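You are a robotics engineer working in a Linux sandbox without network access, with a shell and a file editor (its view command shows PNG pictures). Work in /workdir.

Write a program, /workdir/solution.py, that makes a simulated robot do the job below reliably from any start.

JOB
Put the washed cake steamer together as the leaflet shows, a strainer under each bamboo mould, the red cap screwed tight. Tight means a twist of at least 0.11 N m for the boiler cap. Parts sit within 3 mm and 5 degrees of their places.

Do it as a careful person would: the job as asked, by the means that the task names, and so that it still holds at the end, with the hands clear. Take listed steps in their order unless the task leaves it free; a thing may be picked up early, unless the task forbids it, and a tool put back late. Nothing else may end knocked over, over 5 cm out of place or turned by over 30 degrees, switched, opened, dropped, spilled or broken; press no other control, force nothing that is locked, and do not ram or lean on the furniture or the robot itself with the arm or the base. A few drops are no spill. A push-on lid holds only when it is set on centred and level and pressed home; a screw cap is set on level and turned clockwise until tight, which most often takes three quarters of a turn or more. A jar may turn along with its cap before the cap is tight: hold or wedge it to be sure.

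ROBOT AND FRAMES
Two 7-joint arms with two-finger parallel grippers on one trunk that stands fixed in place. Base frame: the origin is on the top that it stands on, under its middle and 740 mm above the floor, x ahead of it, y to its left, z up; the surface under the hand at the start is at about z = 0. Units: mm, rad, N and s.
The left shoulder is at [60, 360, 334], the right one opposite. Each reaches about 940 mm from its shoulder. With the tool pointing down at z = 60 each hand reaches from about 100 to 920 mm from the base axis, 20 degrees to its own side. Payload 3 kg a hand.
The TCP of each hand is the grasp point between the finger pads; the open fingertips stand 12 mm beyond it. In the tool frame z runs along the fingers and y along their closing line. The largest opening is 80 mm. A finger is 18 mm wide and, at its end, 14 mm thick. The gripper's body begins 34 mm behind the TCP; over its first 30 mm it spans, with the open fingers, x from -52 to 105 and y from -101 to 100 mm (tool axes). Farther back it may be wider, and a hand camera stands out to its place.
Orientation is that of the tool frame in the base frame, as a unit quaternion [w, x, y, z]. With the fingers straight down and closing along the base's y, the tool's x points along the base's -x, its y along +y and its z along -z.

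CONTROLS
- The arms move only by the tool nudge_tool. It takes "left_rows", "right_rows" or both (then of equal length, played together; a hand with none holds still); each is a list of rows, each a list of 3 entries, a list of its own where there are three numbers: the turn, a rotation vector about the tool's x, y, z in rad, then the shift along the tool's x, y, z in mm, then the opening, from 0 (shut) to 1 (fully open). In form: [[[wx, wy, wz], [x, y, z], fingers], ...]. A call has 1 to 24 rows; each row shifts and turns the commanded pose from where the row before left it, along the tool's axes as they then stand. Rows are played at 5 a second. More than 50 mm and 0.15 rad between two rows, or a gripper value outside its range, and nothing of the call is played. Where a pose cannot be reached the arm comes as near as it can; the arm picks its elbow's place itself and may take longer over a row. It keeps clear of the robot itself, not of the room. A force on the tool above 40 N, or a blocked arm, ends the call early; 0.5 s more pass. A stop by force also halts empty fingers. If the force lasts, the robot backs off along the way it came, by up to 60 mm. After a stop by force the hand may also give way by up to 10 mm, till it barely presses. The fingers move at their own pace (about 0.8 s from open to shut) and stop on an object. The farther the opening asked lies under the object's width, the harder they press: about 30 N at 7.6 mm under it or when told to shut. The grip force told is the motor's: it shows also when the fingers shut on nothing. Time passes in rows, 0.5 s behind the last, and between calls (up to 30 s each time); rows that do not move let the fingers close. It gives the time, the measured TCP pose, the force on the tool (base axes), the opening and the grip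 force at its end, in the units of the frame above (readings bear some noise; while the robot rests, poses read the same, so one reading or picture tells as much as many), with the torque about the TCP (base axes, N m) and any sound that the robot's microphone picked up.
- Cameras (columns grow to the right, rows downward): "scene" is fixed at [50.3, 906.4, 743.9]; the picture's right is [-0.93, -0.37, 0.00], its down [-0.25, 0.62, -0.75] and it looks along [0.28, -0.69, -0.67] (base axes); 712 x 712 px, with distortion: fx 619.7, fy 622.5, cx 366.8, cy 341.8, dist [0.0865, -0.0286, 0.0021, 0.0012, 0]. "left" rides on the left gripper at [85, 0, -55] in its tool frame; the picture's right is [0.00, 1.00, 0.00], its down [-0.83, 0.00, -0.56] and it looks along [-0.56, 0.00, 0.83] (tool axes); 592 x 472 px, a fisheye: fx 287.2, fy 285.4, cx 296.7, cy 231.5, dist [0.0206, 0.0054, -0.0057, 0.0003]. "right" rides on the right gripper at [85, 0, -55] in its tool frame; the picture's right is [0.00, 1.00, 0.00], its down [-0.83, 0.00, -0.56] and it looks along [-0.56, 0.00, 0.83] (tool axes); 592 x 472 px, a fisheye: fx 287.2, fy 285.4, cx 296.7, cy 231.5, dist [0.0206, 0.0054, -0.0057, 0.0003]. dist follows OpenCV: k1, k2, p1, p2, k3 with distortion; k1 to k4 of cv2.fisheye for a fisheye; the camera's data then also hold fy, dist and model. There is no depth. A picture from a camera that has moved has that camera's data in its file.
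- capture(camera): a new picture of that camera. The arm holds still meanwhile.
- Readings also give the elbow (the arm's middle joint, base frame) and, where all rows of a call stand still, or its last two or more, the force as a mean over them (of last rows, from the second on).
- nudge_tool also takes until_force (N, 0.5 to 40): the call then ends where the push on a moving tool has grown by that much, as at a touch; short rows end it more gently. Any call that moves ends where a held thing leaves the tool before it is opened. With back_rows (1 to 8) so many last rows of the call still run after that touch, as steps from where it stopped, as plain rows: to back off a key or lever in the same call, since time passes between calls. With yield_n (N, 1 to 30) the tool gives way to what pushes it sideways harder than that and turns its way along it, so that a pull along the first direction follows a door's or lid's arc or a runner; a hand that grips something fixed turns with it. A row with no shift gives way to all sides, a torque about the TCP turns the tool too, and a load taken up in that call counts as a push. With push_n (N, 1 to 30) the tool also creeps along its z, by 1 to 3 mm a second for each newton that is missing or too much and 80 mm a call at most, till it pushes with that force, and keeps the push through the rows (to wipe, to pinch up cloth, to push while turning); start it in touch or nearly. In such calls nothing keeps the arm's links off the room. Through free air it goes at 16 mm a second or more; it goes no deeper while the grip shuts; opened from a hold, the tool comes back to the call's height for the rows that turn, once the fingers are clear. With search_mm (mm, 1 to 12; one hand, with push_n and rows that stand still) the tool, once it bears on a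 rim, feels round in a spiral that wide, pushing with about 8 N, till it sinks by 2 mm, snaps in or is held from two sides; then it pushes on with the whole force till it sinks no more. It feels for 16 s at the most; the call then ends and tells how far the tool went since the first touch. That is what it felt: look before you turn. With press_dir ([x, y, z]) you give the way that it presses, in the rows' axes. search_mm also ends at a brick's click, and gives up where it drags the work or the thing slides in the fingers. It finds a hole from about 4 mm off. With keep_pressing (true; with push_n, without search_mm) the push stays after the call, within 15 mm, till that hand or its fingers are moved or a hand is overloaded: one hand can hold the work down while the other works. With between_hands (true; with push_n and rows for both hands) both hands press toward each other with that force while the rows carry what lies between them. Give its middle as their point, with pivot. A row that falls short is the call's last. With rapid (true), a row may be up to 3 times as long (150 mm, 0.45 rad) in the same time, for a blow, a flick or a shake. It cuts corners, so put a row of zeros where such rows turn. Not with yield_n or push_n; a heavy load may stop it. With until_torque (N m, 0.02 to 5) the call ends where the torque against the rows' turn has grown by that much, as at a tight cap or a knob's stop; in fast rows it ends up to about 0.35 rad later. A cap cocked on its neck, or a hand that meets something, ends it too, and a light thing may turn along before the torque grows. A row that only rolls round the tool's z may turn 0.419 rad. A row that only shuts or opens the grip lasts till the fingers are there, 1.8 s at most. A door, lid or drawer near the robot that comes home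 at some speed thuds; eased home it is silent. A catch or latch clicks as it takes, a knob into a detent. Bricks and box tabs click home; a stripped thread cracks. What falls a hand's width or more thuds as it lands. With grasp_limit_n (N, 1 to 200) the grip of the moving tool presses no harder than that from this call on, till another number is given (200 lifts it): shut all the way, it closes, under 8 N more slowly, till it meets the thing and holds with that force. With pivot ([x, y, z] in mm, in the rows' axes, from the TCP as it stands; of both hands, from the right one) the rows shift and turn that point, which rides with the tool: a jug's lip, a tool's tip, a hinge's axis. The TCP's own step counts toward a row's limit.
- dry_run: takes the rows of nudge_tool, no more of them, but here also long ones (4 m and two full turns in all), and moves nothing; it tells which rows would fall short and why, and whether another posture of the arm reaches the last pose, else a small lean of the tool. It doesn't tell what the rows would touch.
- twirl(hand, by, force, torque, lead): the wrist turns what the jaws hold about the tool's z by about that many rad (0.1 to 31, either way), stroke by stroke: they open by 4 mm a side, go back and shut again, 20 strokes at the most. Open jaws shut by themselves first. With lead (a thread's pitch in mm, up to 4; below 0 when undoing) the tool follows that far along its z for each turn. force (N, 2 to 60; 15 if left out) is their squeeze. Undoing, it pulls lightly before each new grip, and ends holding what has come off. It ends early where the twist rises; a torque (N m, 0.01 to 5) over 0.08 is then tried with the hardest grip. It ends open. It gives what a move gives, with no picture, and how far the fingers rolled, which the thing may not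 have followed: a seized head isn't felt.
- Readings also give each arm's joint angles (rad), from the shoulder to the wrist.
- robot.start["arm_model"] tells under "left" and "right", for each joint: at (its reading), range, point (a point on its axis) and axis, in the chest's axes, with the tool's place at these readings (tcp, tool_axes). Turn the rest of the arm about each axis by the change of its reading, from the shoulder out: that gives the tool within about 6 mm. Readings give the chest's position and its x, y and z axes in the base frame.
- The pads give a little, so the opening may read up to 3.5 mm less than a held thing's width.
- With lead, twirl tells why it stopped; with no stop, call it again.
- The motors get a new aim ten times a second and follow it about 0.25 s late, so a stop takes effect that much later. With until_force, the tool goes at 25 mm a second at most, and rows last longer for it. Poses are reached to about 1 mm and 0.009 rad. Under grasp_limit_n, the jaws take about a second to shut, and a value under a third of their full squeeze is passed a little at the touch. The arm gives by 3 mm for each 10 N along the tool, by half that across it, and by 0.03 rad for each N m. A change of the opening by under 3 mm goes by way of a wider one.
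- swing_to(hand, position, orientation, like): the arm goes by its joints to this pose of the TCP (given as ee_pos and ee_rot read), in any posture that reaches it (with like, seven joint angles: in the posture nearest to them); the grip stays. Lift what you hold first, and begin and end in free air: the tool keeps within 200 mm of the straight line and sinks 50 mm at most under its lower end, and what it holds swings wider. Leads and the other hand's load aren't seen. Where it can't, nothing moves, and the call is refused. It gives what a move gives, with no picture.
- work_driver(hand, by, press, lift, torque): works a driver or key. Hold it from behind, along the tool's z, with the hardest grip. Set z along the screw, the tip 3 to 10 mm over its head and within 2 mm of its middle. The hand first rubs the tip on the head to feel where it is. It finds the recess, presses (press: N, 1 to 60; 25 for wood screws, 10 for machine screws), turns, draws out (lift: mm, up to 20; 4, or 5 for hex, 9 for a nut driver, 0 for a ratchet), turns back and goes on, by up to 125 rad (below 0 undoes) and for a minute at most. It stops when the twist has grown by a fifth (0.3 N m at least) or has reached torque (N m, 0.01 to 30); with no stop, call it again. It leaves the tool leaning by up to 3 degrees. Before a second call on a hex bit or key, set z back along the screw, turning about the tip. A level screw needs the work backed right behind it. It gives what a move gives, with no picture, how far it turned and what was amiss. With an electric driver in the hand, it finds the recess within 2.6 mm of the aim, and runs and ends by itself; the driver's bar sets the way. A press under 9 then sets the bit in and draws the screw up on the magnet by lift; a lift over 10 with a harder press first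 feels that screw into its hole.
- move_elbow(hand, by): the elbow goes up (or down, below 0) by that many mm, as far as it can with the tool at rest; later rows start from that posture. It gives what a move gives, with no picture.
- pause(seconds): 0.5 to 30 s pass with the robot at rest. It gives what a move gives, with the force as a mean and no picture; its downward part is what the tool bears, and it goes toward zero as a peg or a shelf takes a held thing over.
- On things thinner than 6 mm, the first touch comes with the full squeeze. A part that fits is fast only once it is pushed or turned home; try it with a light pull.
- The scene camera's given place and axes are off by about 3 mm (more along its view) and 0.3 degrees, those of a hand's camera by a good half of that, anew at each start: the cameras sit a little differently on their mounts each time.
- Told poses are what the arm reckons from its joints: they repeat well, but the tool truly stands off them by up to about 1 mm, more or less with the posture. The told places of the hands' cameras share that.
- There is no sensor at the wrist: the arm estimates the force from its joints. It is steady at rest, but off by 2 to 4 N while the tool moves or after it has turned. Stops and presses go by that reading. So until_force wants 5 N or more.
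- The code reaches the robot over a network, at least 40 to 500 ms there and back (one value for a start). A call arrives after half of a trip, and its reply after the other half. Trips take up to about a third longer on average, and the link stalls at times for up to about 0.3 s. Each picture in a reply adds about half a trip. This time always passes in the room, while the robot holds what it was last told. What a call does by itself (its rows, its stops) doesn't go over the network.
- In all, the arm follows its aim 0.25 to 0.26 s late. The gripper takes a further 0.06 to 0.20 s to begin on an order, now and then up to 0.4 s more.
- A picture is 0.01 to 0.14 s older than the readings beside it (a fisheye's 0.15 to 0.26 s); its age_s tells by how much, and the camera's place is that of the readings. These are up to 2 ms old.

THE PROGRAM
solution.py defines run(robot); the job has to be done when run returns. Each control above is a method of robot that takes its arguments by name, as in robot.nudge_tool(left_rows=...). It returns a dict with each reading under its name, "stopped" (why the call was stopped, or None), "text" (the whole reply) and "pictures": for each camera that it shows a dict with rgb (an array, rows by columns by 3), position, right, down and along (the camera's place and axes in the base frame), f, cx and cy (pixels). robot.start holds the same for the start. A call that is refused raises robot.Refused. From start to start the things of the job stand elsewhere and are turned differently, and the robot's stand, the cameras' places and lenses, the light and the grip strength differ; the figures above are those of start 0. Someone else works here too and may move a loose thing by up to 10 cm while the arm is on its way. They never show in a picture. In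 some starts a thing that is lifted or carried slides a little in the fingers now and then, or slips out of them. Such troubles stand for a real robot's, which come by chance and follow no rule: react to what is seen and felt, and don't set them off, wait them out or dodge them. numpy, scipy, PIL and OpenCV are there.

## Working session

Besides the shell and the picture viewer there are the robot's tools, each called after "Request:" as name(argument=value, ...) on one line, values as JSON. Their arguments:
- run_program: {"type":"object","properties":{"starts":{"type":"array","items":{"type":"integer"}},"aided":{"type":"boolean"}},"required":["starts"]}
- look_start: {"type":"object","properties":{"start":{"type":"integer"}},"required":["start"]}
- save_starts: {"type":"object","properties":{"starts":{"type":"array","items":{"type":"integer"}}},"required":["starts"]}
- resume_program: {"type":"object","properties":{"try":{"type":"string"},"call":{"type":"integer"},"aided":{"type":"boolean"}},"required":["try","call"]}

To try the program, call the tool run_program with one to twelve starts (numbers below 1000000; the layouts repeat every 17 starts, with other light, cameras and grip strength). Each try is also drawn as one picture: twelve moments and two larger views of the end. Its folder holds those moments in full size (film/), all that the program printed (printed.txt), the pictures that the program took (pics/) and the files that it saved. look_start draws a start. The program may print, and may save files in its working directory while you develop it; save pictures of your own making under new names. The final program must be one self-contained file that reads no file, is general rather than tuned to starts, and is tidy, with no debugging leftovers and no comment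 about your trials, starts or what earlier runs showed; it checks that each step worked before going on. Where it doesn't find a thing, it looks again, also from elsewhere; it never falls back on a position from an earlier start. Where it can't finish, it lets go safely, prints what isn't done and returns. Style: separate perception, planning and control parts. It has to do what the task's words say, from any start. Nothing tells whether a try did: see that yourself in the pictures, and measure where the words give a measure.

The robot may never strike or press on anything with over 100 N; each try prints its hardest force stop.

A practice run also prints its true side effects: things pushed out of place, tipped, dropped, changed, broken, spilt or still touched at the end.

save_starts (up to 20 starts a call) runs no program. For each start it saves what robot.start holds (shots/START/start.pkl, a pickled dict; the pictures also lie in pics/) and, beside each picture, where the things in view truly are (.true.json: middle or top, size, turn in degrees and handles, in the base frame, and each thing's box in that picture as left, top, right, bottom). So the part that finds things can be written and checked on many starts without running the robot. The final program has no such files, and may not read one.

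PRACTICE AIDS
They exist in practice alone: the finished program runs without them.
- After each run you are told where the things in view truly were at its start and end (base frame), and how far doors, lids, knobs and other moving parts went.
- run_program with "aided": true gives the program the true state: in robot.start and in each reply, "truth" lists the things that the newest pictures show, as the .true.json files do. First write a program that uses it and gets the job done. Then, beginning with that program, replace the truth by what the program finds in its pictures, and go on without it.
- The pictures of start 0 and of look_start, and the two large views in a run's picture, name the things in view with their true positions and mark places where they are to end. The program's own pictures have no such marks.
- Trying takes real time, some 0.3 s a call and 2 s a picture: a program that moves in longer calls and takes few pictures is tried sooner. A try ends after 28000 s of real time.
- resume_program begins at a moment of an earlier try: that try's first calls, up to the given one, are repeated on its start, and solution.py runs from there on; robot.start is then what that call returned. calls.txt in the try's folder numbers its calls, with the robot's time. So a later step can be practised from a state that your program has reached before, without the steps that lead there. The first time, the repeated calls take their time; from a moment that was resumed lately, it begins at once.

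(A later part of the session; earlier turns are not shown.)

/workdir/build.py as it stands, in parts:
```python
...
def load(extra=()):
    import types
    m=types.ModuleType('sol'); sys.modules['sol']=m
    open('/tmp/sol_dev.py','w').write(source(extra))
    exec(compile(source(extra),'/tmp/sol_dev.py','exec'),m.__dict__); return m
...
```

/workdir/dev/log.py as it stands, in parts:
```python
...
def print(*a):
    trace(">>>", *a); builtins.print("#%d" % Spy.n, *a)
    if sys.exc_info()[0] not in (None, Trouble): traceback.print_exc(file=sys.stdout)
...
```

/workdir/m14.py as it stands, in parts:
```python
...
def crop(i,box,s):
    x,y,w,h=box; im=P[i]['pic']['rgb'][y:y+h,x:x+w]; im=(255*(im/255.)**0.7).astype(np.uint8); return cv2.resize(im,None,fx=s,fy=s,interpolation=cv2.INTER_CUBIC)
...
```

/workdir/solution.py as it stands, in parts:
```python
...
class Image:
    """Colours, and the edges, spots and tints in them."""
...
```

Request:
run_program(starts=[132,137,138,139,140,141,142,143,144,145,146,147])

```text
start 132: the program ran to its end; ended at 771 s after 310 calls; force stops 0; side effects: none; picture: runs/031_start132/film.png
truly, at the start (base frame, mm): nozzle plate middle [403.0, 180.0, 26.0], turned 109.0 degrees; steam strainer middle [232.0, 359.0, 10.0], turned 95.0 degrees; bamboo mould middle [392.0, -588.0, 42.0], turned -37.0 degrees; steam strainer middle [494.0, 28.0, 14.0], turned 172.0 degrees; bamboo mould middle [476.0, -290.0, 38.0], turned 71.0 degrees; steam strainer middle [217.0, -105.0, 10.0], turned 30.0 degrees; bamboo mould middle [258.0, -441.0, 42.0], turned -180.0 degrees; steam strainer middle [317.0, 11.0, 14.0], turned 80.0 degrees; bamboo mould middle [211.0, -580.0, 42.0], turned -35.0 degrees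; boiler cap middle [150.0, -99.0, 9.0], turned 24.0 degrees; steamer leaflet middle [658.0, -176.0, 133.0], turned -91.0 degrees; steamer boiler middle [335.0, -175.0, 57.0], turned -90.0 degrees; mould tray middle [319.0, -517.0, 7.0], turned -98.0 degrees; nozzle tray middle [355.0, 145.0, 7.0], turned -90.0 degrees
truly, at the end (base frame, mm): nozzle plate middle [336.0, -141.0, 109.0], turned 90.0 degrees; bamboo mould middle [293.0, -198.0, 138.0], turned 52.0 degrees; steam strainer middle [378.0, -199.0, 110.0], turned 136.0 degrees; bamboo mould middle [379.0, -199.0, 138.0], turned 130.0 degrees; bamboo mould middle [378.0, -83.0, 138.0], turned 165.0 degrees; steam strainer middle [293.0, -198.0, 110.0], turned 80.0 degrees; bamboo mould middle [294.0, -82.0, 138.0], turned 122.0 degrees; boiler cap middle [335.0, -275.0, 111.0], turned -109.0 degrees
The steamer is put together.

start 137: the program ran to its end; ended at 710 s after 322 calls; force stops 0; side effects: none; picture: runs/031_start137/film.png
truly, at the start (base frame, mm): nozzle plate middle [406.0, 365.0, 26.0], turned -72.0 degrees; steam strainer middle [205.0, 404.0, 14.0], turned 12.0 degrees; bamboo mould middle [242.0, -303.0, 42.0], turned 94.0 degrees; steam strainer middle [166.0, 125.0, 10.0], turned -118.0 degrees; bamboo mould middle [390.0, -435.0, 42.0], turned -59.0 degrees; steam strainer middle [139.0, 21.0, 10.0], turned -145.0 degrees; bamboo mould middle [489.0, 73.0, 38.0], turned 61.0 degrees; steam strainer middle [491.0, 137.0, 10.0], turned -175.0 degrees; bamboo mould middle [305.0, -414.0, 42.0], turned -7.0 degrees; boiler cap middle [485.0, -55.0, 9.0], turned -59.0 degrees; steamer leaflet middle [670.0, 46.0, 133.0], turned -87.0 degrees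; steamer boiler middle [335.0, 25.0, 57.0], turned -90.0 degrees; mould tray middle [348.0, -306.0, 7.0], turned -89.0 degrees; nozzle tray middle [355.0, 345.0, 7.0], turned -90.0 degrees
truly, at the end (base frame, mm): nozzle plate middle [333.0, 60.0, 109.0], turned 89.0 degrees; bamboo mould middle [373.0, 1.0, 138.0], turned 71.0 degrees; steam strainer middle [290.0, 3.0, 110.0], turned -126.0 degrees; bamboo mould middle [376.0, 117.0, 138.0], turned -127.0 degrees; steam strainer middle [373.0, 1.0, 110.0], turned 146.0 degrees; bamboo mould middle [290.0, 118.0, 138.0], turned 39.0 degrees; bamboo mould middle [291.0, 3.0, 138.0], turned -180.0 degrees; boiler cap middle [332.0, -76.0, 111.0], turned -49.0 degrees
The steamer is put together.

start 138: the program ran to its end; ended at 722 s after 304 calls; force stops 0; side effects: none; picture: runs/031_start138/film.png
truly, at the start (base frame, mm): nozzle plate middle [409.0, 249.0, 26.0], turned 177.0 degrees; steam strainer middle [228.0, 209.0, 14.0], turned 93.0 degrees; bamboo mould middle [447.0, -533.0, 42.0], turned -18.0 degrees; steam strainer middle [113.0, 232.0, 10.0], turned -72.0 degrees; bamboo mould middle [385.0, -438.0, 42.0], turned -86.0 degrees; steam strainer middle [149.0, -24.0, 10.0], turned 64.0 degrees; bamboo mould middle [144.0, -100.0, 38.0], turned -13.0 degrees; steam strainer middle [154.0, 35.0, 10.0], turned 48.0 degrees; bamboo mould middle [238.0, -417.0, 42.0], turned -134.0 degrees; boiler cap middle [201.0, -175.0, 9.0], turned -175.0 degrees; steamer leaflet middle [670.0, -87.0, 133.0], turned -91.0 degrees; mould tray middle [339.0, -406.0, 7.0], turned -87.0 degrees; steamer boiler middle [335.0, -75.0, 57.0], turned -90.0 degrees
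truly, at the end (base frame, mm): nozzle plate middle [334.0, -41.0, 109.0], turned -91.0 degrees; steam strainer middle [293.0, 17.0, 110.0], turned 63.0 degrees; bamboo mould middle [294.0, 17.0, 138.0], turned 94.0 degrees; steam strainer middle [374.0, -100.0, 110.0], turned -45.0 degrees; bamboo mould middle [376.0, 16.0, 138.0], turned -94.0 degrees; steam strainer middle [291.0, -98.0, 110.0], turned 109.0 degrees; bamboo mould middle [374.0, -101.0, 138.0], turned 70.0 degrees; steam strainer middle [376.0, 16.0, 110.0], turned 34.0 degrees; bamboo mould middle [291.0, -98.0, 138.0], turned 151.0 degrees; boiler cap middle [333.0, -175.0, 111.0], turned -158.0 degrees
The steamer is put together.

start 139: the program ran to its end; ended at 667 s after 310 calls; force stops 0; side effects: none; picture: runs/031_start139/film.png
truly, at the start (base frame, mm): nozzle plate middle [348.0, 392.0, 26.0], turned 173.0 degrees; steam strainer middle [180.0, 117.0, 10.0], turned -149.0 degrees; bamboo mould middle [346.0, -200.0, 42.0], turned 138.0 degrees; steam strainer middle [268.0, 285.0, 14.0], turned -92.0 degrees; bamboo mould middle [493.0, -387.0, 42.0], turned 100.0 degrees; steam strainer middle [450.0, 228.0, 14.0], turned 77.0 degrees; bamboo mould middle [169.0, -43.0, 38.0], turned 74.0 degrees; steam strainer middle [280.0, 560.0, 10.0], turned 38.0 degrees; bamboo mould middle [303.0, -345.0, 42.0], turned 111.0 degrees; boiler cap middle [407.0, -422.0, 13.0], turned -96.0 degrees; steamer leaflet middle [645.0, 72.0, 133.0], turned -89.0 degrees; steamer boiler middle [335.0, 25.0, 57.0], turned -90.0 degrees; mould tray middle [355.0, -295.0, 7.0], turned -90.0 degrees
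truly, at the end (base frame, mm): nozzle plate middle [335.0, 59.0, 109.0], turned 90.0 degrees; steam strainer middle [294.0, 118.0, 110.0], turned -146.0 degrees; bamboo mould middle [293.0, 1.0, 138.0], turned 175.0 degrees; bamboo mould middle [378.0, 2.0, 138.0], turned 160.0 degrees; steam strainer middle [378.0, 1.0, 110.0], turned 53.0 degrees; bamboo mould middle [293.0, 118.0, 138.0], turned 29.0 degrees; steam strainer middle [293.0, 1.0, 110.0], turned -105.0 degrees; bamboo mould middle [376.0, 117.0, 138.0], turned 171.0 degrees; boiler cap middle [333.0, -76.0, 111.0], turned -19.0 degrees
The steamer is put together.

start 140: the program ran to its end; ended at 677 s after 307 calls; force stops 0; side effects: none; picture: runs/031_start140/film.png
truly, at the start (base frame, mm): nozzle plate middle [376.0, 348.0, 26.0], turned -171.0 degrees; steam strainer middle [300.0, 206.0, 14.0], turned -138.0 degrees; bamboo mould middle [282.0, -437.0, 42.0], turned -7.0 degrees; steam strainer middle [216.0, 349.0, 14.0], turned -34.0 degrees; bamboo mould middle [395.0, -383.0, 42.0], turned -115.0 degrees; steam strainer middle [175.0, 413.0, 14.0], turned -78.0 degrees; bamboo mould middle [379.0, -177.0, 42.0], turned 155.0 degrees; steam strainer middle [189.0, -57.0, 10.0], turned 23.0 degrees; bamboo mould middle [199.0, -234.0, 42.0], turned 174.0 degrees; boiler cap middle [327.0, -268.0, 13.0], turned 167.0 degrees; steamer leaflet middle [638.0, 30.0, 133.0], turned -89.0 degrees; steamer boiler middle [335.0, 25.0, 57.0], turned -90.0 degrees; mould tray middle [326.0, -307.0, 7.0], turned -93.0 degrees
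truly, at the end (base frame, mm): nozzle plate middle [333.0, 59.0, 109.0], turned -91.0 degrees; steam strainer middle [374.0, -1.0, 110.0], turned 125.0 degrees; bamboo mould middle [375.0, 115.0, 138.0], turned -97.0 degrees; steam strainer middle [290.0, 2.0, 110.0], turned 49.0 degrees; bamboo mould middle [374.0, -1.0, 138.0], turned 13.0 degrees; bamboo mould middle [290.0, 2.0, 138.0], turned 178.0 degrees; bamboo mould middle [291.0, 117.0, 138.0], turned 129.0 degrees; boiler cap middle [331.0, -76.0, 111.0], turned 122.0 degrees
The steamer is put together.

start 141: the program ran to its end; ended at 756 s after 331 calls; force stops 0; side effects: none; picture: runs/031_start141/film.png
truly, at the start (base frame, mm): nozzle plate middle [411.0, 352.0, 26.0], turned -90.0 degrees; steam strainer middle [189.0, 464.0, 14.0], turned 6.0 degrees; bamboo mould middle [475.0, 4.0, 38.0], turned -35.0 degrees; steam strainer middle [203.0, 368.0, 14.0], turned 178.0 degrees; bamboo mould middle [467.0, -412.0, 42.0], turned -16.0 degrees; steam strainer middle [212.0, 262.0, 14.0], turned 58.0 degrees; bamboo mould middle [323.0, -228.0, 42.0], turned -155.0 degrees; steam strainer middle [154.0, 6.0, 10.0], turned -143.0 degrees; bamboo mould middle [204.0, -257.0, 42.0], turned 97.0 degrees; boiler cap middle [309.0, -319.0, 13.0], turned -112.0 degrees; mould tray middle [323.0, -320.0, 7.0], turned -94.0 degrees; steamer leaflet middle [670.0, 45.0, 133.0], turned -91.0 degrees; steamer boiler middle [335.0, 25.0, 57.0], turned -90.0 degrees
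truly, at the end (base frame, mm): nozzle plate middle [333.0, 60.0, 109.0], turned -91.0 degrees; bamboo mould middle [375.0, 2.0, 138.0], turned 2.0 degrees; steam strainer middle [290.0, 2.0, 110.0], turned -137.0 degrees; bamboo mould middle [290.0, 2.0, 138.0], turned 156.0 degrees; steam strainer middle [374.0, 2.0, 110.0], turned 29.0 degrees; bamboo mould middle [376.0, 118.0, 138.0], turned -155.0 degrees; bamboo mould middle [293.0, 118.0, 138.0], turned 60.0 degrees; boiler cap middle [332.0, -75.0, 111.0], turned -52.0 degrees
Trouble: the strainer is no longer where it was
Trouble: the mould is no longer where it was
The steamer is put together.

start 142: the program ran to its end; ended at 634 s after 301 calls; force stops 0; side effects: none; picture: runs/031_start142/film.png
truly, at the start (base frame, mm): nozzle plate middle [420.0, 345.0, 26.0], turned -90.0 degrees; steam strainer middle [316.0, 552.0, 10.0], turned 152.0 degrees; bamboo mould middle [491.0, -33.0, 38.0], turned 38.0 degrees; steam strainer middle [152.0, 115.0, 10.0], turned 154.0 degrees; bamboo mould middle [275.0, -355.0, 42.0], turned 92.0 degrees; steam strainer middle [196.0, 372.0, 14.0], turned 61.0 degrees; bamboo mould middle [460.0, -269.0, 42.0], turned -75.0 degrees; steam strainer middle [282.0, 397.0, 14.0], turned -95.0 degrees; bamboo mould middle [384.0, -382.0, 42.0], turned -16.0 degrees; boiler cap middle [202.0, -247.0, 13.0], turned 68.0 degrees; steamer leaflet middle [657.0, -24.0, 133.0], turned -85.0 degrees; mould tray middle [355.0, -295.0, 7.0], turned -90.0 degrees; steamer boiler middle [335.0, 25.0, 57.0], turned -90.0 degrees
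truly, at the end (base frame, mm): nozzle plate middle [334.0, 60.0, 109.0], turned -91.0 degrees; steam strainer middle [375.0, 1.0, 110.0], turned 84.0 degrees; bamboo mould middle [375.0, 0.0, 138.0], turned 136.0 degrees; bamboo mould middle [294.0, 117.0, 138.0], turned 32.0 degrees; bamboo mould middle [291.0, 2.0, 138.0], turned -165.0 degrees; steam strainer middle [291.0, 2.0, 110.0], turned -5.0 degrees; bamboo mould middle [377.0, 116.0, 138.0], turned 134.0 degrees; boiler cap middle [332.0, -75.0, 111.0], turned 99.0 degrees
The steamer is put together.

start 143: the program ran to its end; ended at 714 s after 319 calls; force stops 0; side effects: none; picture: runs/031_start143/film.png
truly, at the start (base frame, mm): nozzle plate middle [420.0, 145.0, 26.0], turned -90.0 degrees; steam strainer middle [115.0, 143.0, 10.0], turned 176.0 degrees; bamboo mould middle [311.0, -509.0, 42.0], turned -82.0 degrees; steam strainer middle [297.0, 136.0, 14.0], turned 144.0 degrees; bamboo mould middle [445.0, -417.0, 42.0], turned -127.0 degrees; steam strainer middle [217.0, 46.0, 14.0], turned -5.0 degrees; bamboo mould middle [139.0, -165.0, 38.0], turned -36.0 degrees; steam strainer middle [506.0, -107.0, 10.0], turned -68.0 degrees; bamboo mould middle [416.0, -642.0, 42.0], turned -158.0 degrees; boiler cap middle [470.0, -240.0, 9.0], turned -134.0 degrees; steamer leaflet middle [660.0, -149.0, 133.0], turned -94.0 degrees; mould tray middle [341.0, -527.0, 7.0], turned -89.0 degrees; steamer boiler middle [335.0, -175.0, 57.0], turned -90.0 degrees
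truly, at the end (base frame, mm): nozzle plate middle [335.0, -140.0, 109.0], turned -90.0 degrees; steam strainer middle [293.0, -82.0, 110.0], turned 130.0 degrees; bamboo mould middle [378.0, -81.0, 138.0], turned -30.0 degrees; steam strainer middle [292.0, -198.0, 110.0], turned 38.0 degrees; bamboo mould middle [376.0, -198.0, 138.0], turned -90.0 degrees; steam strainer middle [377.0, -82.0, 110.0], turned -58.0 degrees; bamboo mould middle [293.0, -82.0, 138.0], turned -75.0 degrees; steam strainer middle [376.0, -199.0, 110.0], turned -31.0 degrees; bamboo mould middle [291.0, -197.0, 138.0], turned 179.0 degrees; boiler cap middle [334.0, -275.0, 111.0], turned -157.0 degrees
truly, parts that move: hall door lever turns from 0 (shut) to 40 (open) degrees: -0 at the start, -0 to -0 on the way, -0 at the end; hall door turns from 0 (shut) to 100 (open) degrees: 0 at the start, 0 to 0 on the way, 0 at the end
The steamer is put together.

start 144: the program ran to its end; ended at 664 s after 324 calls; force stops 0; side effects: none; picture: runs/031_start144/film.png
truly, at the start (base frame, mm): nozzle plate middle [420.0, 345.0, 26.0], turned -90.0 degrees; steam strainer middle [308.0, 426.0, 14.0], turned 78.0 degrees; bamboo mould middle [479.0, -293.0, 42.0], turned -53.0 degrees; steam strainer middle [255.0, 338.0, 14.0], turned 139.0 degrees; bamboo mould middle [483.0, -414.0, 42.0], turned -172.0 degrees; steam strainer middle [122.0, 116.0, 10.0], turned -95.0 degrees; bamboo mould middle [323.0, -312.0, 42.0], turned 92.0 degrees; steam strainer middle [486.0, 84.0, 10.0], turned -20.0 degrees; bamboo mould middle [318.0, -416.0, 42.0], turned 42.0 degrees; boiler cap middle [254.0, -203.0, 13.0], turned -120.0 degrees; steamer leaflet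 middle [662.0, 18.0, 133.0], turned -91.0 degrees; mould tray middle [337.0, -300.0, 7.0], turned -94.0 degrees; steamer boiler middle [335.0, 25.0, 57.0], turned -90.0 degrees
truly, at the end (base frame, mm): nozzle plate middle [334.0, 60.0, 109.0], turned -91.0 degrees; steam strainer middle [292.0, 2.0, 110.0], turned -103.0 degrees; bamboo mould middle [292.0, 2.0, 138.0], turned -61.0 degrees; steam strainer middle [376.0, 118.0, 110.0], turned 72.0 degrees; bamboo mould middle [376.0, 1.0, 138.0], turned -75.0 degrees; steam strainer middle [293.0, 118.0, 110.0], turned 169.0 degrees; bamboo mould middle [377.0, 118.0, 138.0], turned 99.0 degrees; steam strainer middle [376.0, 1.0, 110.0], turned -51.0 degrees; bamboo mould middle [293.0, 118.0, 138.0], turned -93.0 degrees; boiler cap middle [332.0, -76.0, 111.0], turned -111.0 degrees
The steamer is put together.

start 145: the program ran to its end; ended at 666 s after 314 calls; force stops 0; side effects: none; picture: runs/031_start145/film.png
truly, at the start (base frame, mm): nozzle plate middle [420.0, 245.0, 26.0], turned -90.0 degrees; steam strainer middle [240.0, 110.0, 14.0], turned 150.0 degrees; bamboo mould middle [210.0, -279.0, 42.0], turned -171.0 degrees; steam strainer middle [95.0, -17.0, 10.0], turned -78.0 degrees; bamboo mould middle [473.0, -425.0, 42.0], turned 147.0 degrees; steam strainer middle [499.0, -98.0, 10.0], turned -65.0 degrees; bamboo mould middle [474.0, -174.0, 38.0], turned 171.0 degrees; steam strainer middle [176.0, -32.0, 10.0], turned -53.0 degrees; bamboo mould middle [332.0, -485.0, 42.0], turned -93.0 degrees; boiler cap middle [160.0, -113.0, 9.0], turned -30.0 degrees; steamer leaflet middle [660.0, -96.0, 133.0], turned -94.0 degrees; steamer boiler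 middle [335.0, -75.0, 57.0], turned -90.0 degrees; mould tray middle [328.0, -405.0, 7.0], turned -89.0 degrees; nozzle tray middle [355.0, 245.0, 7.0], turned -90.0 degrees
truly, at the end (base frame, mm): nozzle plate middle [335.0, -40.0, 109.0], turned -90.0 degrees; steam strainer middle [293.0, -98.0, 110.0], turned 158.0 degrees; bamboo mould middle [293.0, 17.0, 138.0], turned 47.0 degrees; steam strainer middle [293.0, 17.0, 110.0], turned -26.0 degrees; bamboo mould middle [293.0, -98.0, 138.0], turned -175.0 degrees; steam strainer middle [377.0, -99.0, 110.0], turned -27.0 degrees; bamboo mould middle [377.0, -100.0, 138.0], turned -167.0 degrees; steam strainer middle [377.0, 18.0, 110.0], turned -53.0 degrees; bamboo mould middle [377.0, 18.0, 138.0], turned -41.0 degrees; boiler cap middle [333.0, -175.0, 111.0], turned -6.0 degrees
truly, parts that move: hall door lever turns from 0 (shut) to 40 (open) degrees: -0 at the start, -0 to -0 on the way, -0 at the end
The steamer is put together.

start 146: the program ran to its end; ended at 770 s after 317 calls; force stops 0; side effects: none; picture: runs/031_start146/film.png
truly, at the start (base frame, mm): nozzle plate middle [418.0, 309.0, 26.0], turned 179.0 degrees; steam strainer middle [129.0, 180.0, 10.0], turned 168.0 degrees; bamboo mould middle [232.0, -191.0, 42.0], turned 151.0 degrees; steam strainer middle [272.0, 478.0, 14.0], turned -78.0 degrees; bamboo mould middle [452.0, -422.0, 42.0], turned -145.0 degrees; steam strainer middle [413.0, 427.0, 14.0], turned -101.0 degrees; bamboo mould middle [496.0, -63.0, 38.0], turned 108.0 degrees; steam strainer middle [240.0, 261.0, 14.0], turned -54.0 degrees; bamboo mould middle [200.0, -273.0, 42.0], turned -48.0 degrees; boiler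 cap middle [246.0, -409.0, 13.0], turned -69.0 degrees; steamer leaflet middle [651.0, 2.0, 133.0], turned -91.0 degrees; steamer boiler middle [335.0, 25.0, 57.0], turned -90.0 degrees; mould tray middle [337.0, -302.0, 7.0], turned -95.0 degrees
truly, at the end (base frame, mm): nozzle plate middle [335.0, 61.0, 109.0], turned 90.0 degrees; steam strainer middle [377.0, 4.0, 110.0], turned 162.0 degrees; bamboo mould middle [292.0, 2.0, 138.0], turned 113.0 degrees; bamboo mould middle [377.0, 119.0, 138.0], turned -78.0 degrees; bamboo mould middle [293.0, 119.0, 138.0], turned 123.0 degrees; steam strainer middle [292.0, 3.0, 110.0], turned 178.0 degrees; bamboo mould middle [377.0, 3.0, 138.0], turned -41.0 degrees; boiler cap middle [334.0, -75.0, 111.0], turned -135.0 degrees
truly, parts that move: hall door lever turns from 0 (shut) to 40 (open) degrees: -0 at the start, -0 to -0 on the way, -0 at the end
Trouble: the strainer is no longer where it was
The steamer is put together.

start 147: the program ran to its end; ended at 746 s after 314 calls; force stops 0; side effects: none; picture: runs/031_start147/film.png
truly, at the start (base frame, mm): nozzle plate middle [412.0, 140.0, 26.0], turned -91.0 degrees; steam strainer middle [344.0, 3.0, 14.0], turned 30.0 degrees; bamboo mould middle [404.0, -442.0, 42.0], turned -113.0 degrees; steam strainer middle [244.0, 350.0, 10.0], turned 57.0 degrees; bamboo mould middle [433.0, -640.0, 42.0], turned 100.0 degrees; steam strainer middle [117.0, -173.0, 10.0], turned -91.0 degrees; bamboo mould middle [248.0, -446.0, 42.0], turned -155.0 degrees; steam strainer middle [226.0, 186.0, 14.0], turned 131.0 degrees; bamboo mould middle [196.0, -564.0, 42.0], turned 23.0 degrees; boiler cap middle [353.0,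 -644.0, 13.0], turned -175.0 degrees; steamer leaflet middle [661.0, -166.0, 133.0], turned -94.0 degrees; mould tray middle [340.0, -526.0, 7.0], turned -94.0 degrees; steamer boiler middle [335.0, -175.0, 57.0], turned -90.0 degrees
truly, at the end (base frame, mm): nozzle plate middle [335.0, -140.0, 109.0], turned -90.0 degrees; steam strainer middle [377.0, -197.0, 110.0], turned -52.0 degrees; bamboo mould middle [293.0, -196.0, 138.0], turned -68.0 degrees; steam strainer middle [293.0, -197.0, 110.0], turned 102.0 degrees; bamboo mould middle [378.0, -197.0, 138.0], turned 159.0 degrees; steam strainer middle [294.0, -82.0, 110.0], turned -121.0 degrees; bamboo mould middle [378.0, -82.0, 138.0], turned -178.0 degrees; steam strainer middle [377.0, -81.0, 110.0], turned 64.0 degrees; bamboo mould middle [294.0, -82.0, 138.0], turned -179.0 degrees; boiler cap middle [334.0, -275.0, 111.0], turned 73.0 degrees
truly, parts that move: hall door lever turns from 0 (shut) to 40 (open) degrees: -0 at the start, -0 to -0 on the way, -0 at the end
The steamer is put together.
```

```bash
cd /workdir && md5sum solution.py runs/031_start147/solution.py && cat > q25.py <<'E'
import sys, glob, json
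import numpy as np, cv2
from PIL import Image, ImageDraw
by={132:-175,137:25,139:25,140:25,141:25,142:25,146:25}
W,H=200,200
rows=[]
for st,y in by.items():
    f=sorted(glob.glob(f'runs/031_start{st}/pics/*.png'))[3:]
    out=[]
    for x in (293,377):
        target=np.array([x,y+93,118.]); best=None
        for k in f:
            j=json.load(open(k[:-3]+'json')); d=target-np.array(j['position'])
            p=np.array([d@np.array(j[a]) for a in ('right','down','along')])
            if p[2]<=0: continue
            th=np.arctan2(np.hypot(*p[:2]),p[2]); uv=np.array([j['cx'],j['cy']])+j['f']*th*p[:2]/np.hypot(*p[:2])
            im=cv2.cvtColor(cv2.imread(k),cv2.COLOR_BGR2HSV)[235:360,270:325]
            held=((im[...,0]>12)&(im[...,0]<40)&(im[...,1]>100)).mean()>0.8
            if held and abs(uv[0]-297)<25 and 20<uv[1]<205 and np.linalg.norm(d)<230 and best is None: best=(k,uv)
        if best is None: out.append(Image.new('RGB',(W,H))); continue
        k,uv=best
        im=Image.open(k).convert('RGB').crop((int(uv[0])-100,int(uv[1])-80,int(uv[0])+100,int(uv[1])+120))
        ImageDraw.Draw(im).text((5,5),f'{st} x={x} {k.split("/")[-1]}',fill=(255,0,0)); out.append(im)
    rows.append(out)
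s=Image.new('RGB',(W*len(rows),H*2))
for i,r in enumerate(rows):
    for m,im in enumerate(r): s.paste(im,(i*W,m*H))
s.save('my/far031.png')
E
python3 q25.py
python3 - <<'E'
import numpy as np
T={132:((336,-141,90),(335,-275),[(293,-198),(378,-199),(379,-199),(378,-83),(294,-82)]),
137:((333,60,89),(332,-76),[(373,1),(290,3),(376,117),(290,118),(291,3)]),
138:((334,-41,-91),(333,-175),[(293,17),(294,17),(374,-100),(376,16),(291,-98),(374,-101)]),
139:((335,59,90),(333,-76),[(294,118),(293,1),(378,2),(378,1),(293,118),(376,117)]),
140:((333,59,-91),(331,-76),[(374,-1),(375,115),(290,2),(291,117)]),
141:((333,60,-91),(332,-75),[(375,2),(290,2),(374,2),(376,118),(293,118)]),
142:((334,60,-91),(332,-75),[(375,1),(375,0),(294,117),(291,2),(377,116)]),
143:((335,-140,-90),(334,-275),[(293,-82),(378,-81),(292,-198),(376,-198),(377,-82),(376,-199),(291,-197)]),
144:((334,60,-91),(332,-76),[(292,2),(376,118),(376,1),(293,118),(377,118)]),
145:((335,-40,-90),(333,-175),[(293,-98),(293,17),(377,-99),(377,-100),(377,18)]),
146:((335,61,90),(334,-75),[(377,4),(292,2),(377,119),(293,119),(292,3),(377,3)]),
147:((335,-140,-90),(334,-275),[(377,-197),(293,-196),(293,-197),(378,-197),(294,-82),(378,-82),(377,-81)])}
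for k,(p,c,L) in T.items():
    a=np.radians(p[2]); R=np.array([[np.cos(a),-np.sin(a)],[np.sin(a),np.cos(a)]])
    N=np.array([(x,y) for x in(-58,58) for y in(-42,42)])@R.T+p[:2]
    print(k,'worst off nozzle %.1f'%max(np.linalg.norm(N-q,axis=1).min() for q in L),'cap to plate (135 nominal) %.1f'%np.hypot(c[0]-p[0],c[1]-p[1]))
E
for s in 141 146; do echo $s; python3 - <<E
import glob,json
for k in sorted(glob.glob('runs/031_start$s/pics/*.json'))[3:]:
    p=json.load(open(k))['position']; print(k.split('/')[-1][:5],[round(v) for v in p],end=' ')
print()
E
done
```

```text
960c3ff226ca2581e178b061dba3873d  solution.py
960c3ff226ca2581e178b061dba3873d  runs/031_start147/solution.py
132 worst off nozzle 1.4 cap to plate (135 nominal) 134.0
137 worst off nozzle 2.1 cap to plate (135 nominal) 136.0
138 worst off nozzle 1.6 cap to plate (135 nominal) 134.0
139 worst off nozzle 1.4 cap to plate (135 nominal) 135.0
140 worst off nozzle 1.6 cap to plate (135 nominal) 135.0
141 worst off nozzle 1.2 cap to plate (135 nominal) 135.0
142 worst off nozzle 2.0 cap to plate (135 nominal) 135.0
143 worst off nozzle 2.2 cap to plate (135 nominal) 135.0
144 worst off nozzle 1.2 cap to plate (135 nominal) 136.0
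145 worst off nozzle 2.0 cap to plate (135 nominal) 135.0
146 worst off nozzle 1.4 cap to plate (135 nominal) 136.0
147 worst off nozzle 2.0 cap to plate (135 nominal) 135.0
141
009_l [311, 558, 359] 012_l [311, 339, 361] 015_l [310, 119, 360] 021_r [310, -99, 360] 024_r [310, -300, 360] 031_l [352, -391, 180] 036_l [352, -393, 102] 043_l [352, -391, 180] 045_l [401, -76, 232] 048_l [425, -77, 232] 050_l [425, -77, 187] 056_l [421, -76, 238] 059_l [401, -77, 232] 061_l [420, -66, 240] 063_l [420, -65, 240] 078_l [383, -8, 241] 081_r [335, 26, 310] 085_r [336, 26, 310] 088_r [326, 352, 197] 093_r [326, 353, 127] 098_r [326, 352, 198] 101_r [250, 62, 238] 103_r [250, 62, 238] 105_r [250, 62, 197] 110_r [249, 62, 237] 113_r [250, 62, 236] 117_r [340, 211, 180] 122_r [294, 241, 102] 127_r [339, 211, 180] 131_r [417, -40, 231] 133_r [434, -59, 231] 135_r [435, -58, 196] 140_r [434, -58, 231] 142_r [417, -40, 231] 145_r [391, 330, 143] 149_r [324, 336, 64] 155_r [391, 329, 143] 157_r [356, 41, 194] 159_r [377, 53, 194] 161_r [377, 53, 159] 167_r [377, 54, 193] 169_r [356, 42, 194] 173_l [233, 506, 230] 178_l [179, 463, 148] 183_l [233, 507, 230] 185_l [426, 118, 281] 187_l [366, 117, 282] 190_l [365, 117, 246] 195_l [366, 117, 281] 197_l [427, 117, 281] 204_r [97, -52, 177] 210_l [172, -11, 270] 213_l [110, 52, 188] 217_l [94, 51, 108] 222_l [109, 52, 188] 224_l [252, 136, 242] 226_l [223, 147, 242] 229_l [223, 147, 208] 234_l [222, 147, 242] 236_l [252, 135, 242] 239_l [562, 4, 216] 243_l [560, 3, 154] 249_l [476, 3, 270] 252_l [558, 130, 215] 256_l [556, 130, 154] 261_l [558, 130, 214] 265_l [405, 53, 270] 267_l [418, 74, 269] 269_l [418, 75, 239] 274_l [418, 74, 270] 276_l [406, 52, 270] 280_r [406, -472, 218] 285_r [406, -472, 157] 290_r [406, -472, 218] 293_r [338, 40, 267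] 295_r [357, 54, 267] 297_r [358, 54, 237] 302_r [357, 54, 267] 304_r [339, 40, 267] 310_l [257, -177, 220] 314_l [258, -178, 159] 319_l [256, -177, 220] 322_l [331, 153, 271] 324_l [311, 168, 271] 327_l [311, 168, 240] 332_l [310, 168, 271] 334_l [330, 153, 271] 338_l [343, -223, 206] 342_l [298, -258, 145] 348_l [343, -222, 205] 352_l [346, 77, 256] 354_l [367, 61, 256] 356_l [367, 61, 226] 361_l [367, 61, 257] 363_l [346, 77, 256] 366_r [333, 26, 310] 369_l [334, 24, 310] 
146
010_l [310, 560, 360] 014_l [310, 339, 360] 016_l [311, 119, 360] 022_r [310, -100, 360] 025_r [309, -300, 360] 032_l [356, -351, 155] 038_l [315, -342, 76] 044_l [357, -350, 155] 047_l [404, -103, 214] 049_l [426, -112, 215] 052_l [426, -113, 170] 058_l [425, -112, 216] 060_l [404, -104, 215] 063_l [388, -143, 240] 065_l [388, -143, 240] 080_l [420, -86, 241] 085_r [336, 25, 310] 088_r [336, 25, 310] 093_r [427, 226, 199] 097_r [428, 225, 126] 103_r [427, 226, 199] 105_r [252, 50, 236] 107_r [252, 50, 236] 110_r [252, 50, 196] 115_r [252, 49, 236] 117_r [251, 50, 236] 122_l [340, 406, 192] 127_l [340, 406, 112] 132_l [414, 426, 274] 136_l [432, 387, 193] 140_l [433, 387, 114] 146_l [432, 387, 193] 148_l [250, 129, 243] 150_l [220, 137, 243] 152_l [219, 137, 209] 158_l [219, 138, 243] 160_l [250, 130, 243] 162_l [273, 446, 222] 167_l [274, 445, 144] 172_l [272, 446, 222] 174_l [400, 122, 272] 177_l [347, 114, 272] 179_l [347, 114, 238] 184_l [346, 113, 272] 186_l [400, 121, 272] 192_r [344, 214, 180] 196_r [320, 228, 102] 202_r [345, 213, 181] 205_r [241, -26, 231] 207_r [219, -38, 232] 209_r [219, -38, 197] 214_r [219, -39, 232] 217_r [241, -27, 231] 219_r [74, 170, 188] 223_r [60, 209, 109] 228_r [74, 170, 187] 232_r [339, 26, 243] 234_r [311, 42, 243] 236_r [311, 42, 207] 241_r [310, 42, 242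] 243_r [339, 26, 242] 246_r [566, -116, 214] 251_r [564, -115, 152] 256_r [565, -117, 214] 259_r [349, 95, 268] 261_r [372, 86, 268] 263_r [372, 86, 237] 269_r [372, 86, 268] 271_r [348, 96, 269] 273_r [391, -362, 218] 277_r [391, -362, 158] 282_r [390, -362, 218] 285_r [321, 94, 270] 287_r [298, 85, 269] 289_r [298, 85, 238] 294_r [297, 85, 270] 296_r [320, 94, 268] 301_l [211, -110, 220] 306_l [211, -110, 159] 311_l [212, -109, 220] 313_l [316, 58, 270] 315_l [325, 81, 270] 317_l [325, 80, 240] 322_l [325, 81, 270] 324_l [316, 58, 269] 327_l [338, -190, 207] 331_l [281, -228, 146] 336_l [339, -189, 207] 339_l [431, 43, 257] 341_l [451, 58, 257] 343_l [451, 59, 227] 349_l [452, 59, 257] 351_l [431, 44, 257] 354_r [336, 26, 310] 357_l [336, 25, 310] 
```

View /workdir/my/far031.png

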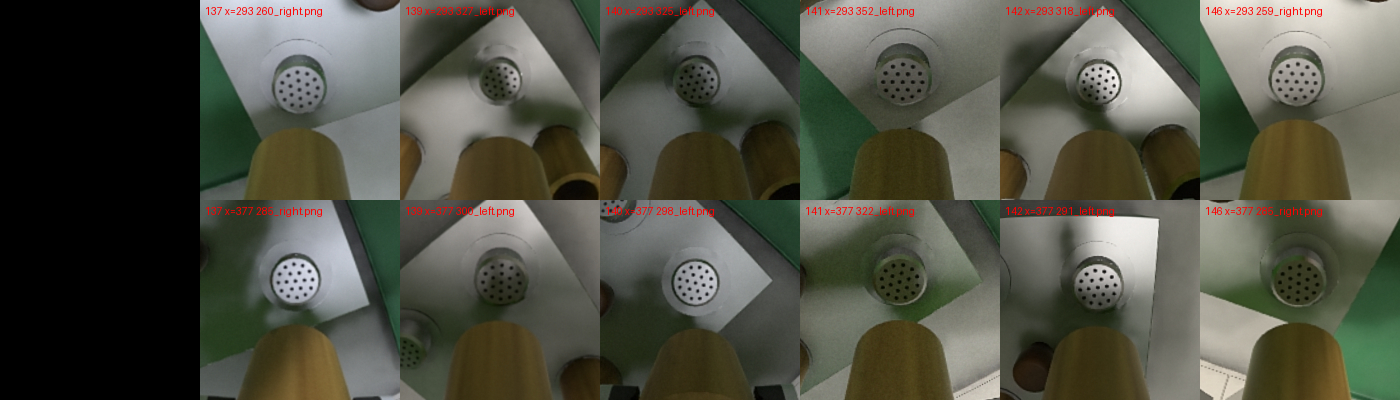

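```bash
cd /workdir && python3 - <<'E'
from PIL import Image, ImageDraw
import glob, json, cv2
W,H=592,472
f=sorted(glob.glob('runs/031_start132/pics/*.png'))[3:]
held=[]
for k in f:
    im=cv2.cvtColor(cv2.imread(k),cv2.COLOR_BGR2HSV)[235:360,270:325]
    held.append(((im[...,0]>12)&(im[...,0]<40)&(im[...,1]>100)).mean()>0.8)
j=next(j for j in range(20,len(held)-2) if held[j] and held[j+1] and held[j+2])
L=[f[j+1]]+[glob.glob(f'runs/031_start{s}/pics/{n}_*.png')[0] for s,n in ((141,204),(141,210),(141,239),(141,243),(141,249),(146,122),(146,127),(146,132))]
s=Image.new('RGB',(W*3,H*3))
for i,k in enumerate(L):
    im=Image.open(k).convert('RGB'); ImageDraw.Draw(im).text((5,5),k[9:],fill=(255,255,0)); s.paste(im,((i%3)*W,(i//3)*H))
s.save('my/s031.png')
E
grep -nE "debug|TODO|truth|open\(|pickle|start [0-9]" solution.py | head; awk 'length>120' solution.py | wc -l; grep -n "^import\|^from" solution.py; sed -n 1,22p solution.py
```

```text
0
7:import itertools
8:from dataclasses import dataclass, field, replace
9:from functools import cache, cached_property
11:import cv2
12:import numpy as np
13:from scipy import ndimage
14:from scipy.sparse.csgraph import dijkstra
15:from scipy.spatial.distance import cdist
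16:from scipy.spatial.transform import Rotation
"""Assembles the putu cake steamer: cap, nozzle plate, four strainers, four bamboo moulds.

Units are mm, rad and N, in the robot's base frame. The file has four parts: geometry,
perception (what stands where), planning (postures and paths that touch nothing) and
control (moving, gripping, checking).
"""
import itertools
from dataclasses import dataclass, field, replace
from functools import cache, cached_property

import cv2
import numpy as np
from scipy import ndimage
from scipy.sparse.csgraph import dijkstra
from scipy.spatial.distance import cdist
from scipy.spatial.transform import Rotation

# ======================================================================================
# Geometry
# ======================================================================================

AHEAD, RIGHT, UP = np.array([(1.0, 0.0, 0.0), (0.0, -1.0, 0.0), (0.0, 0.0, 1.0)])
```

View /workdir/my/s031.png

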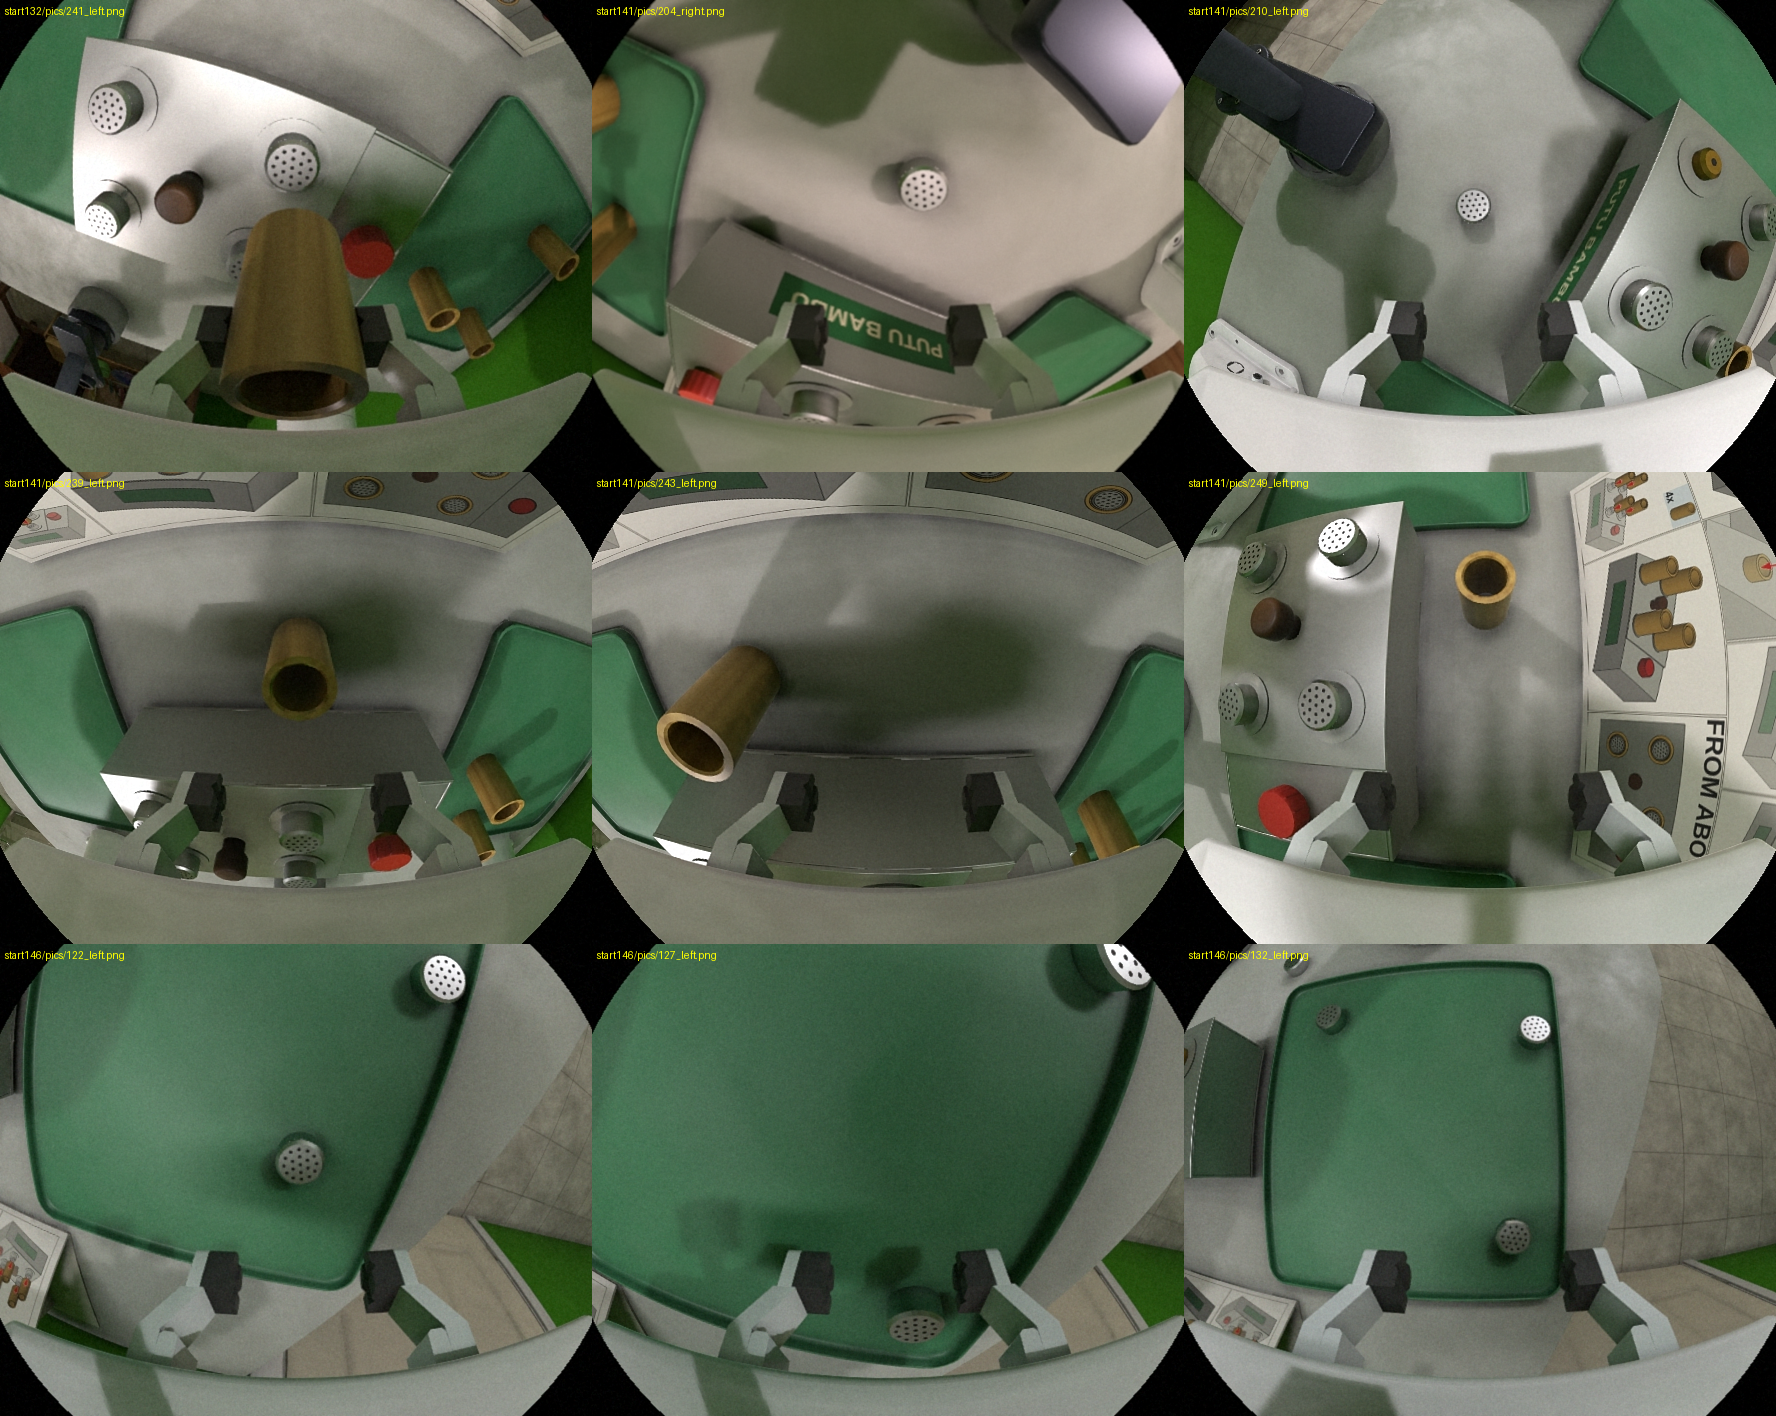

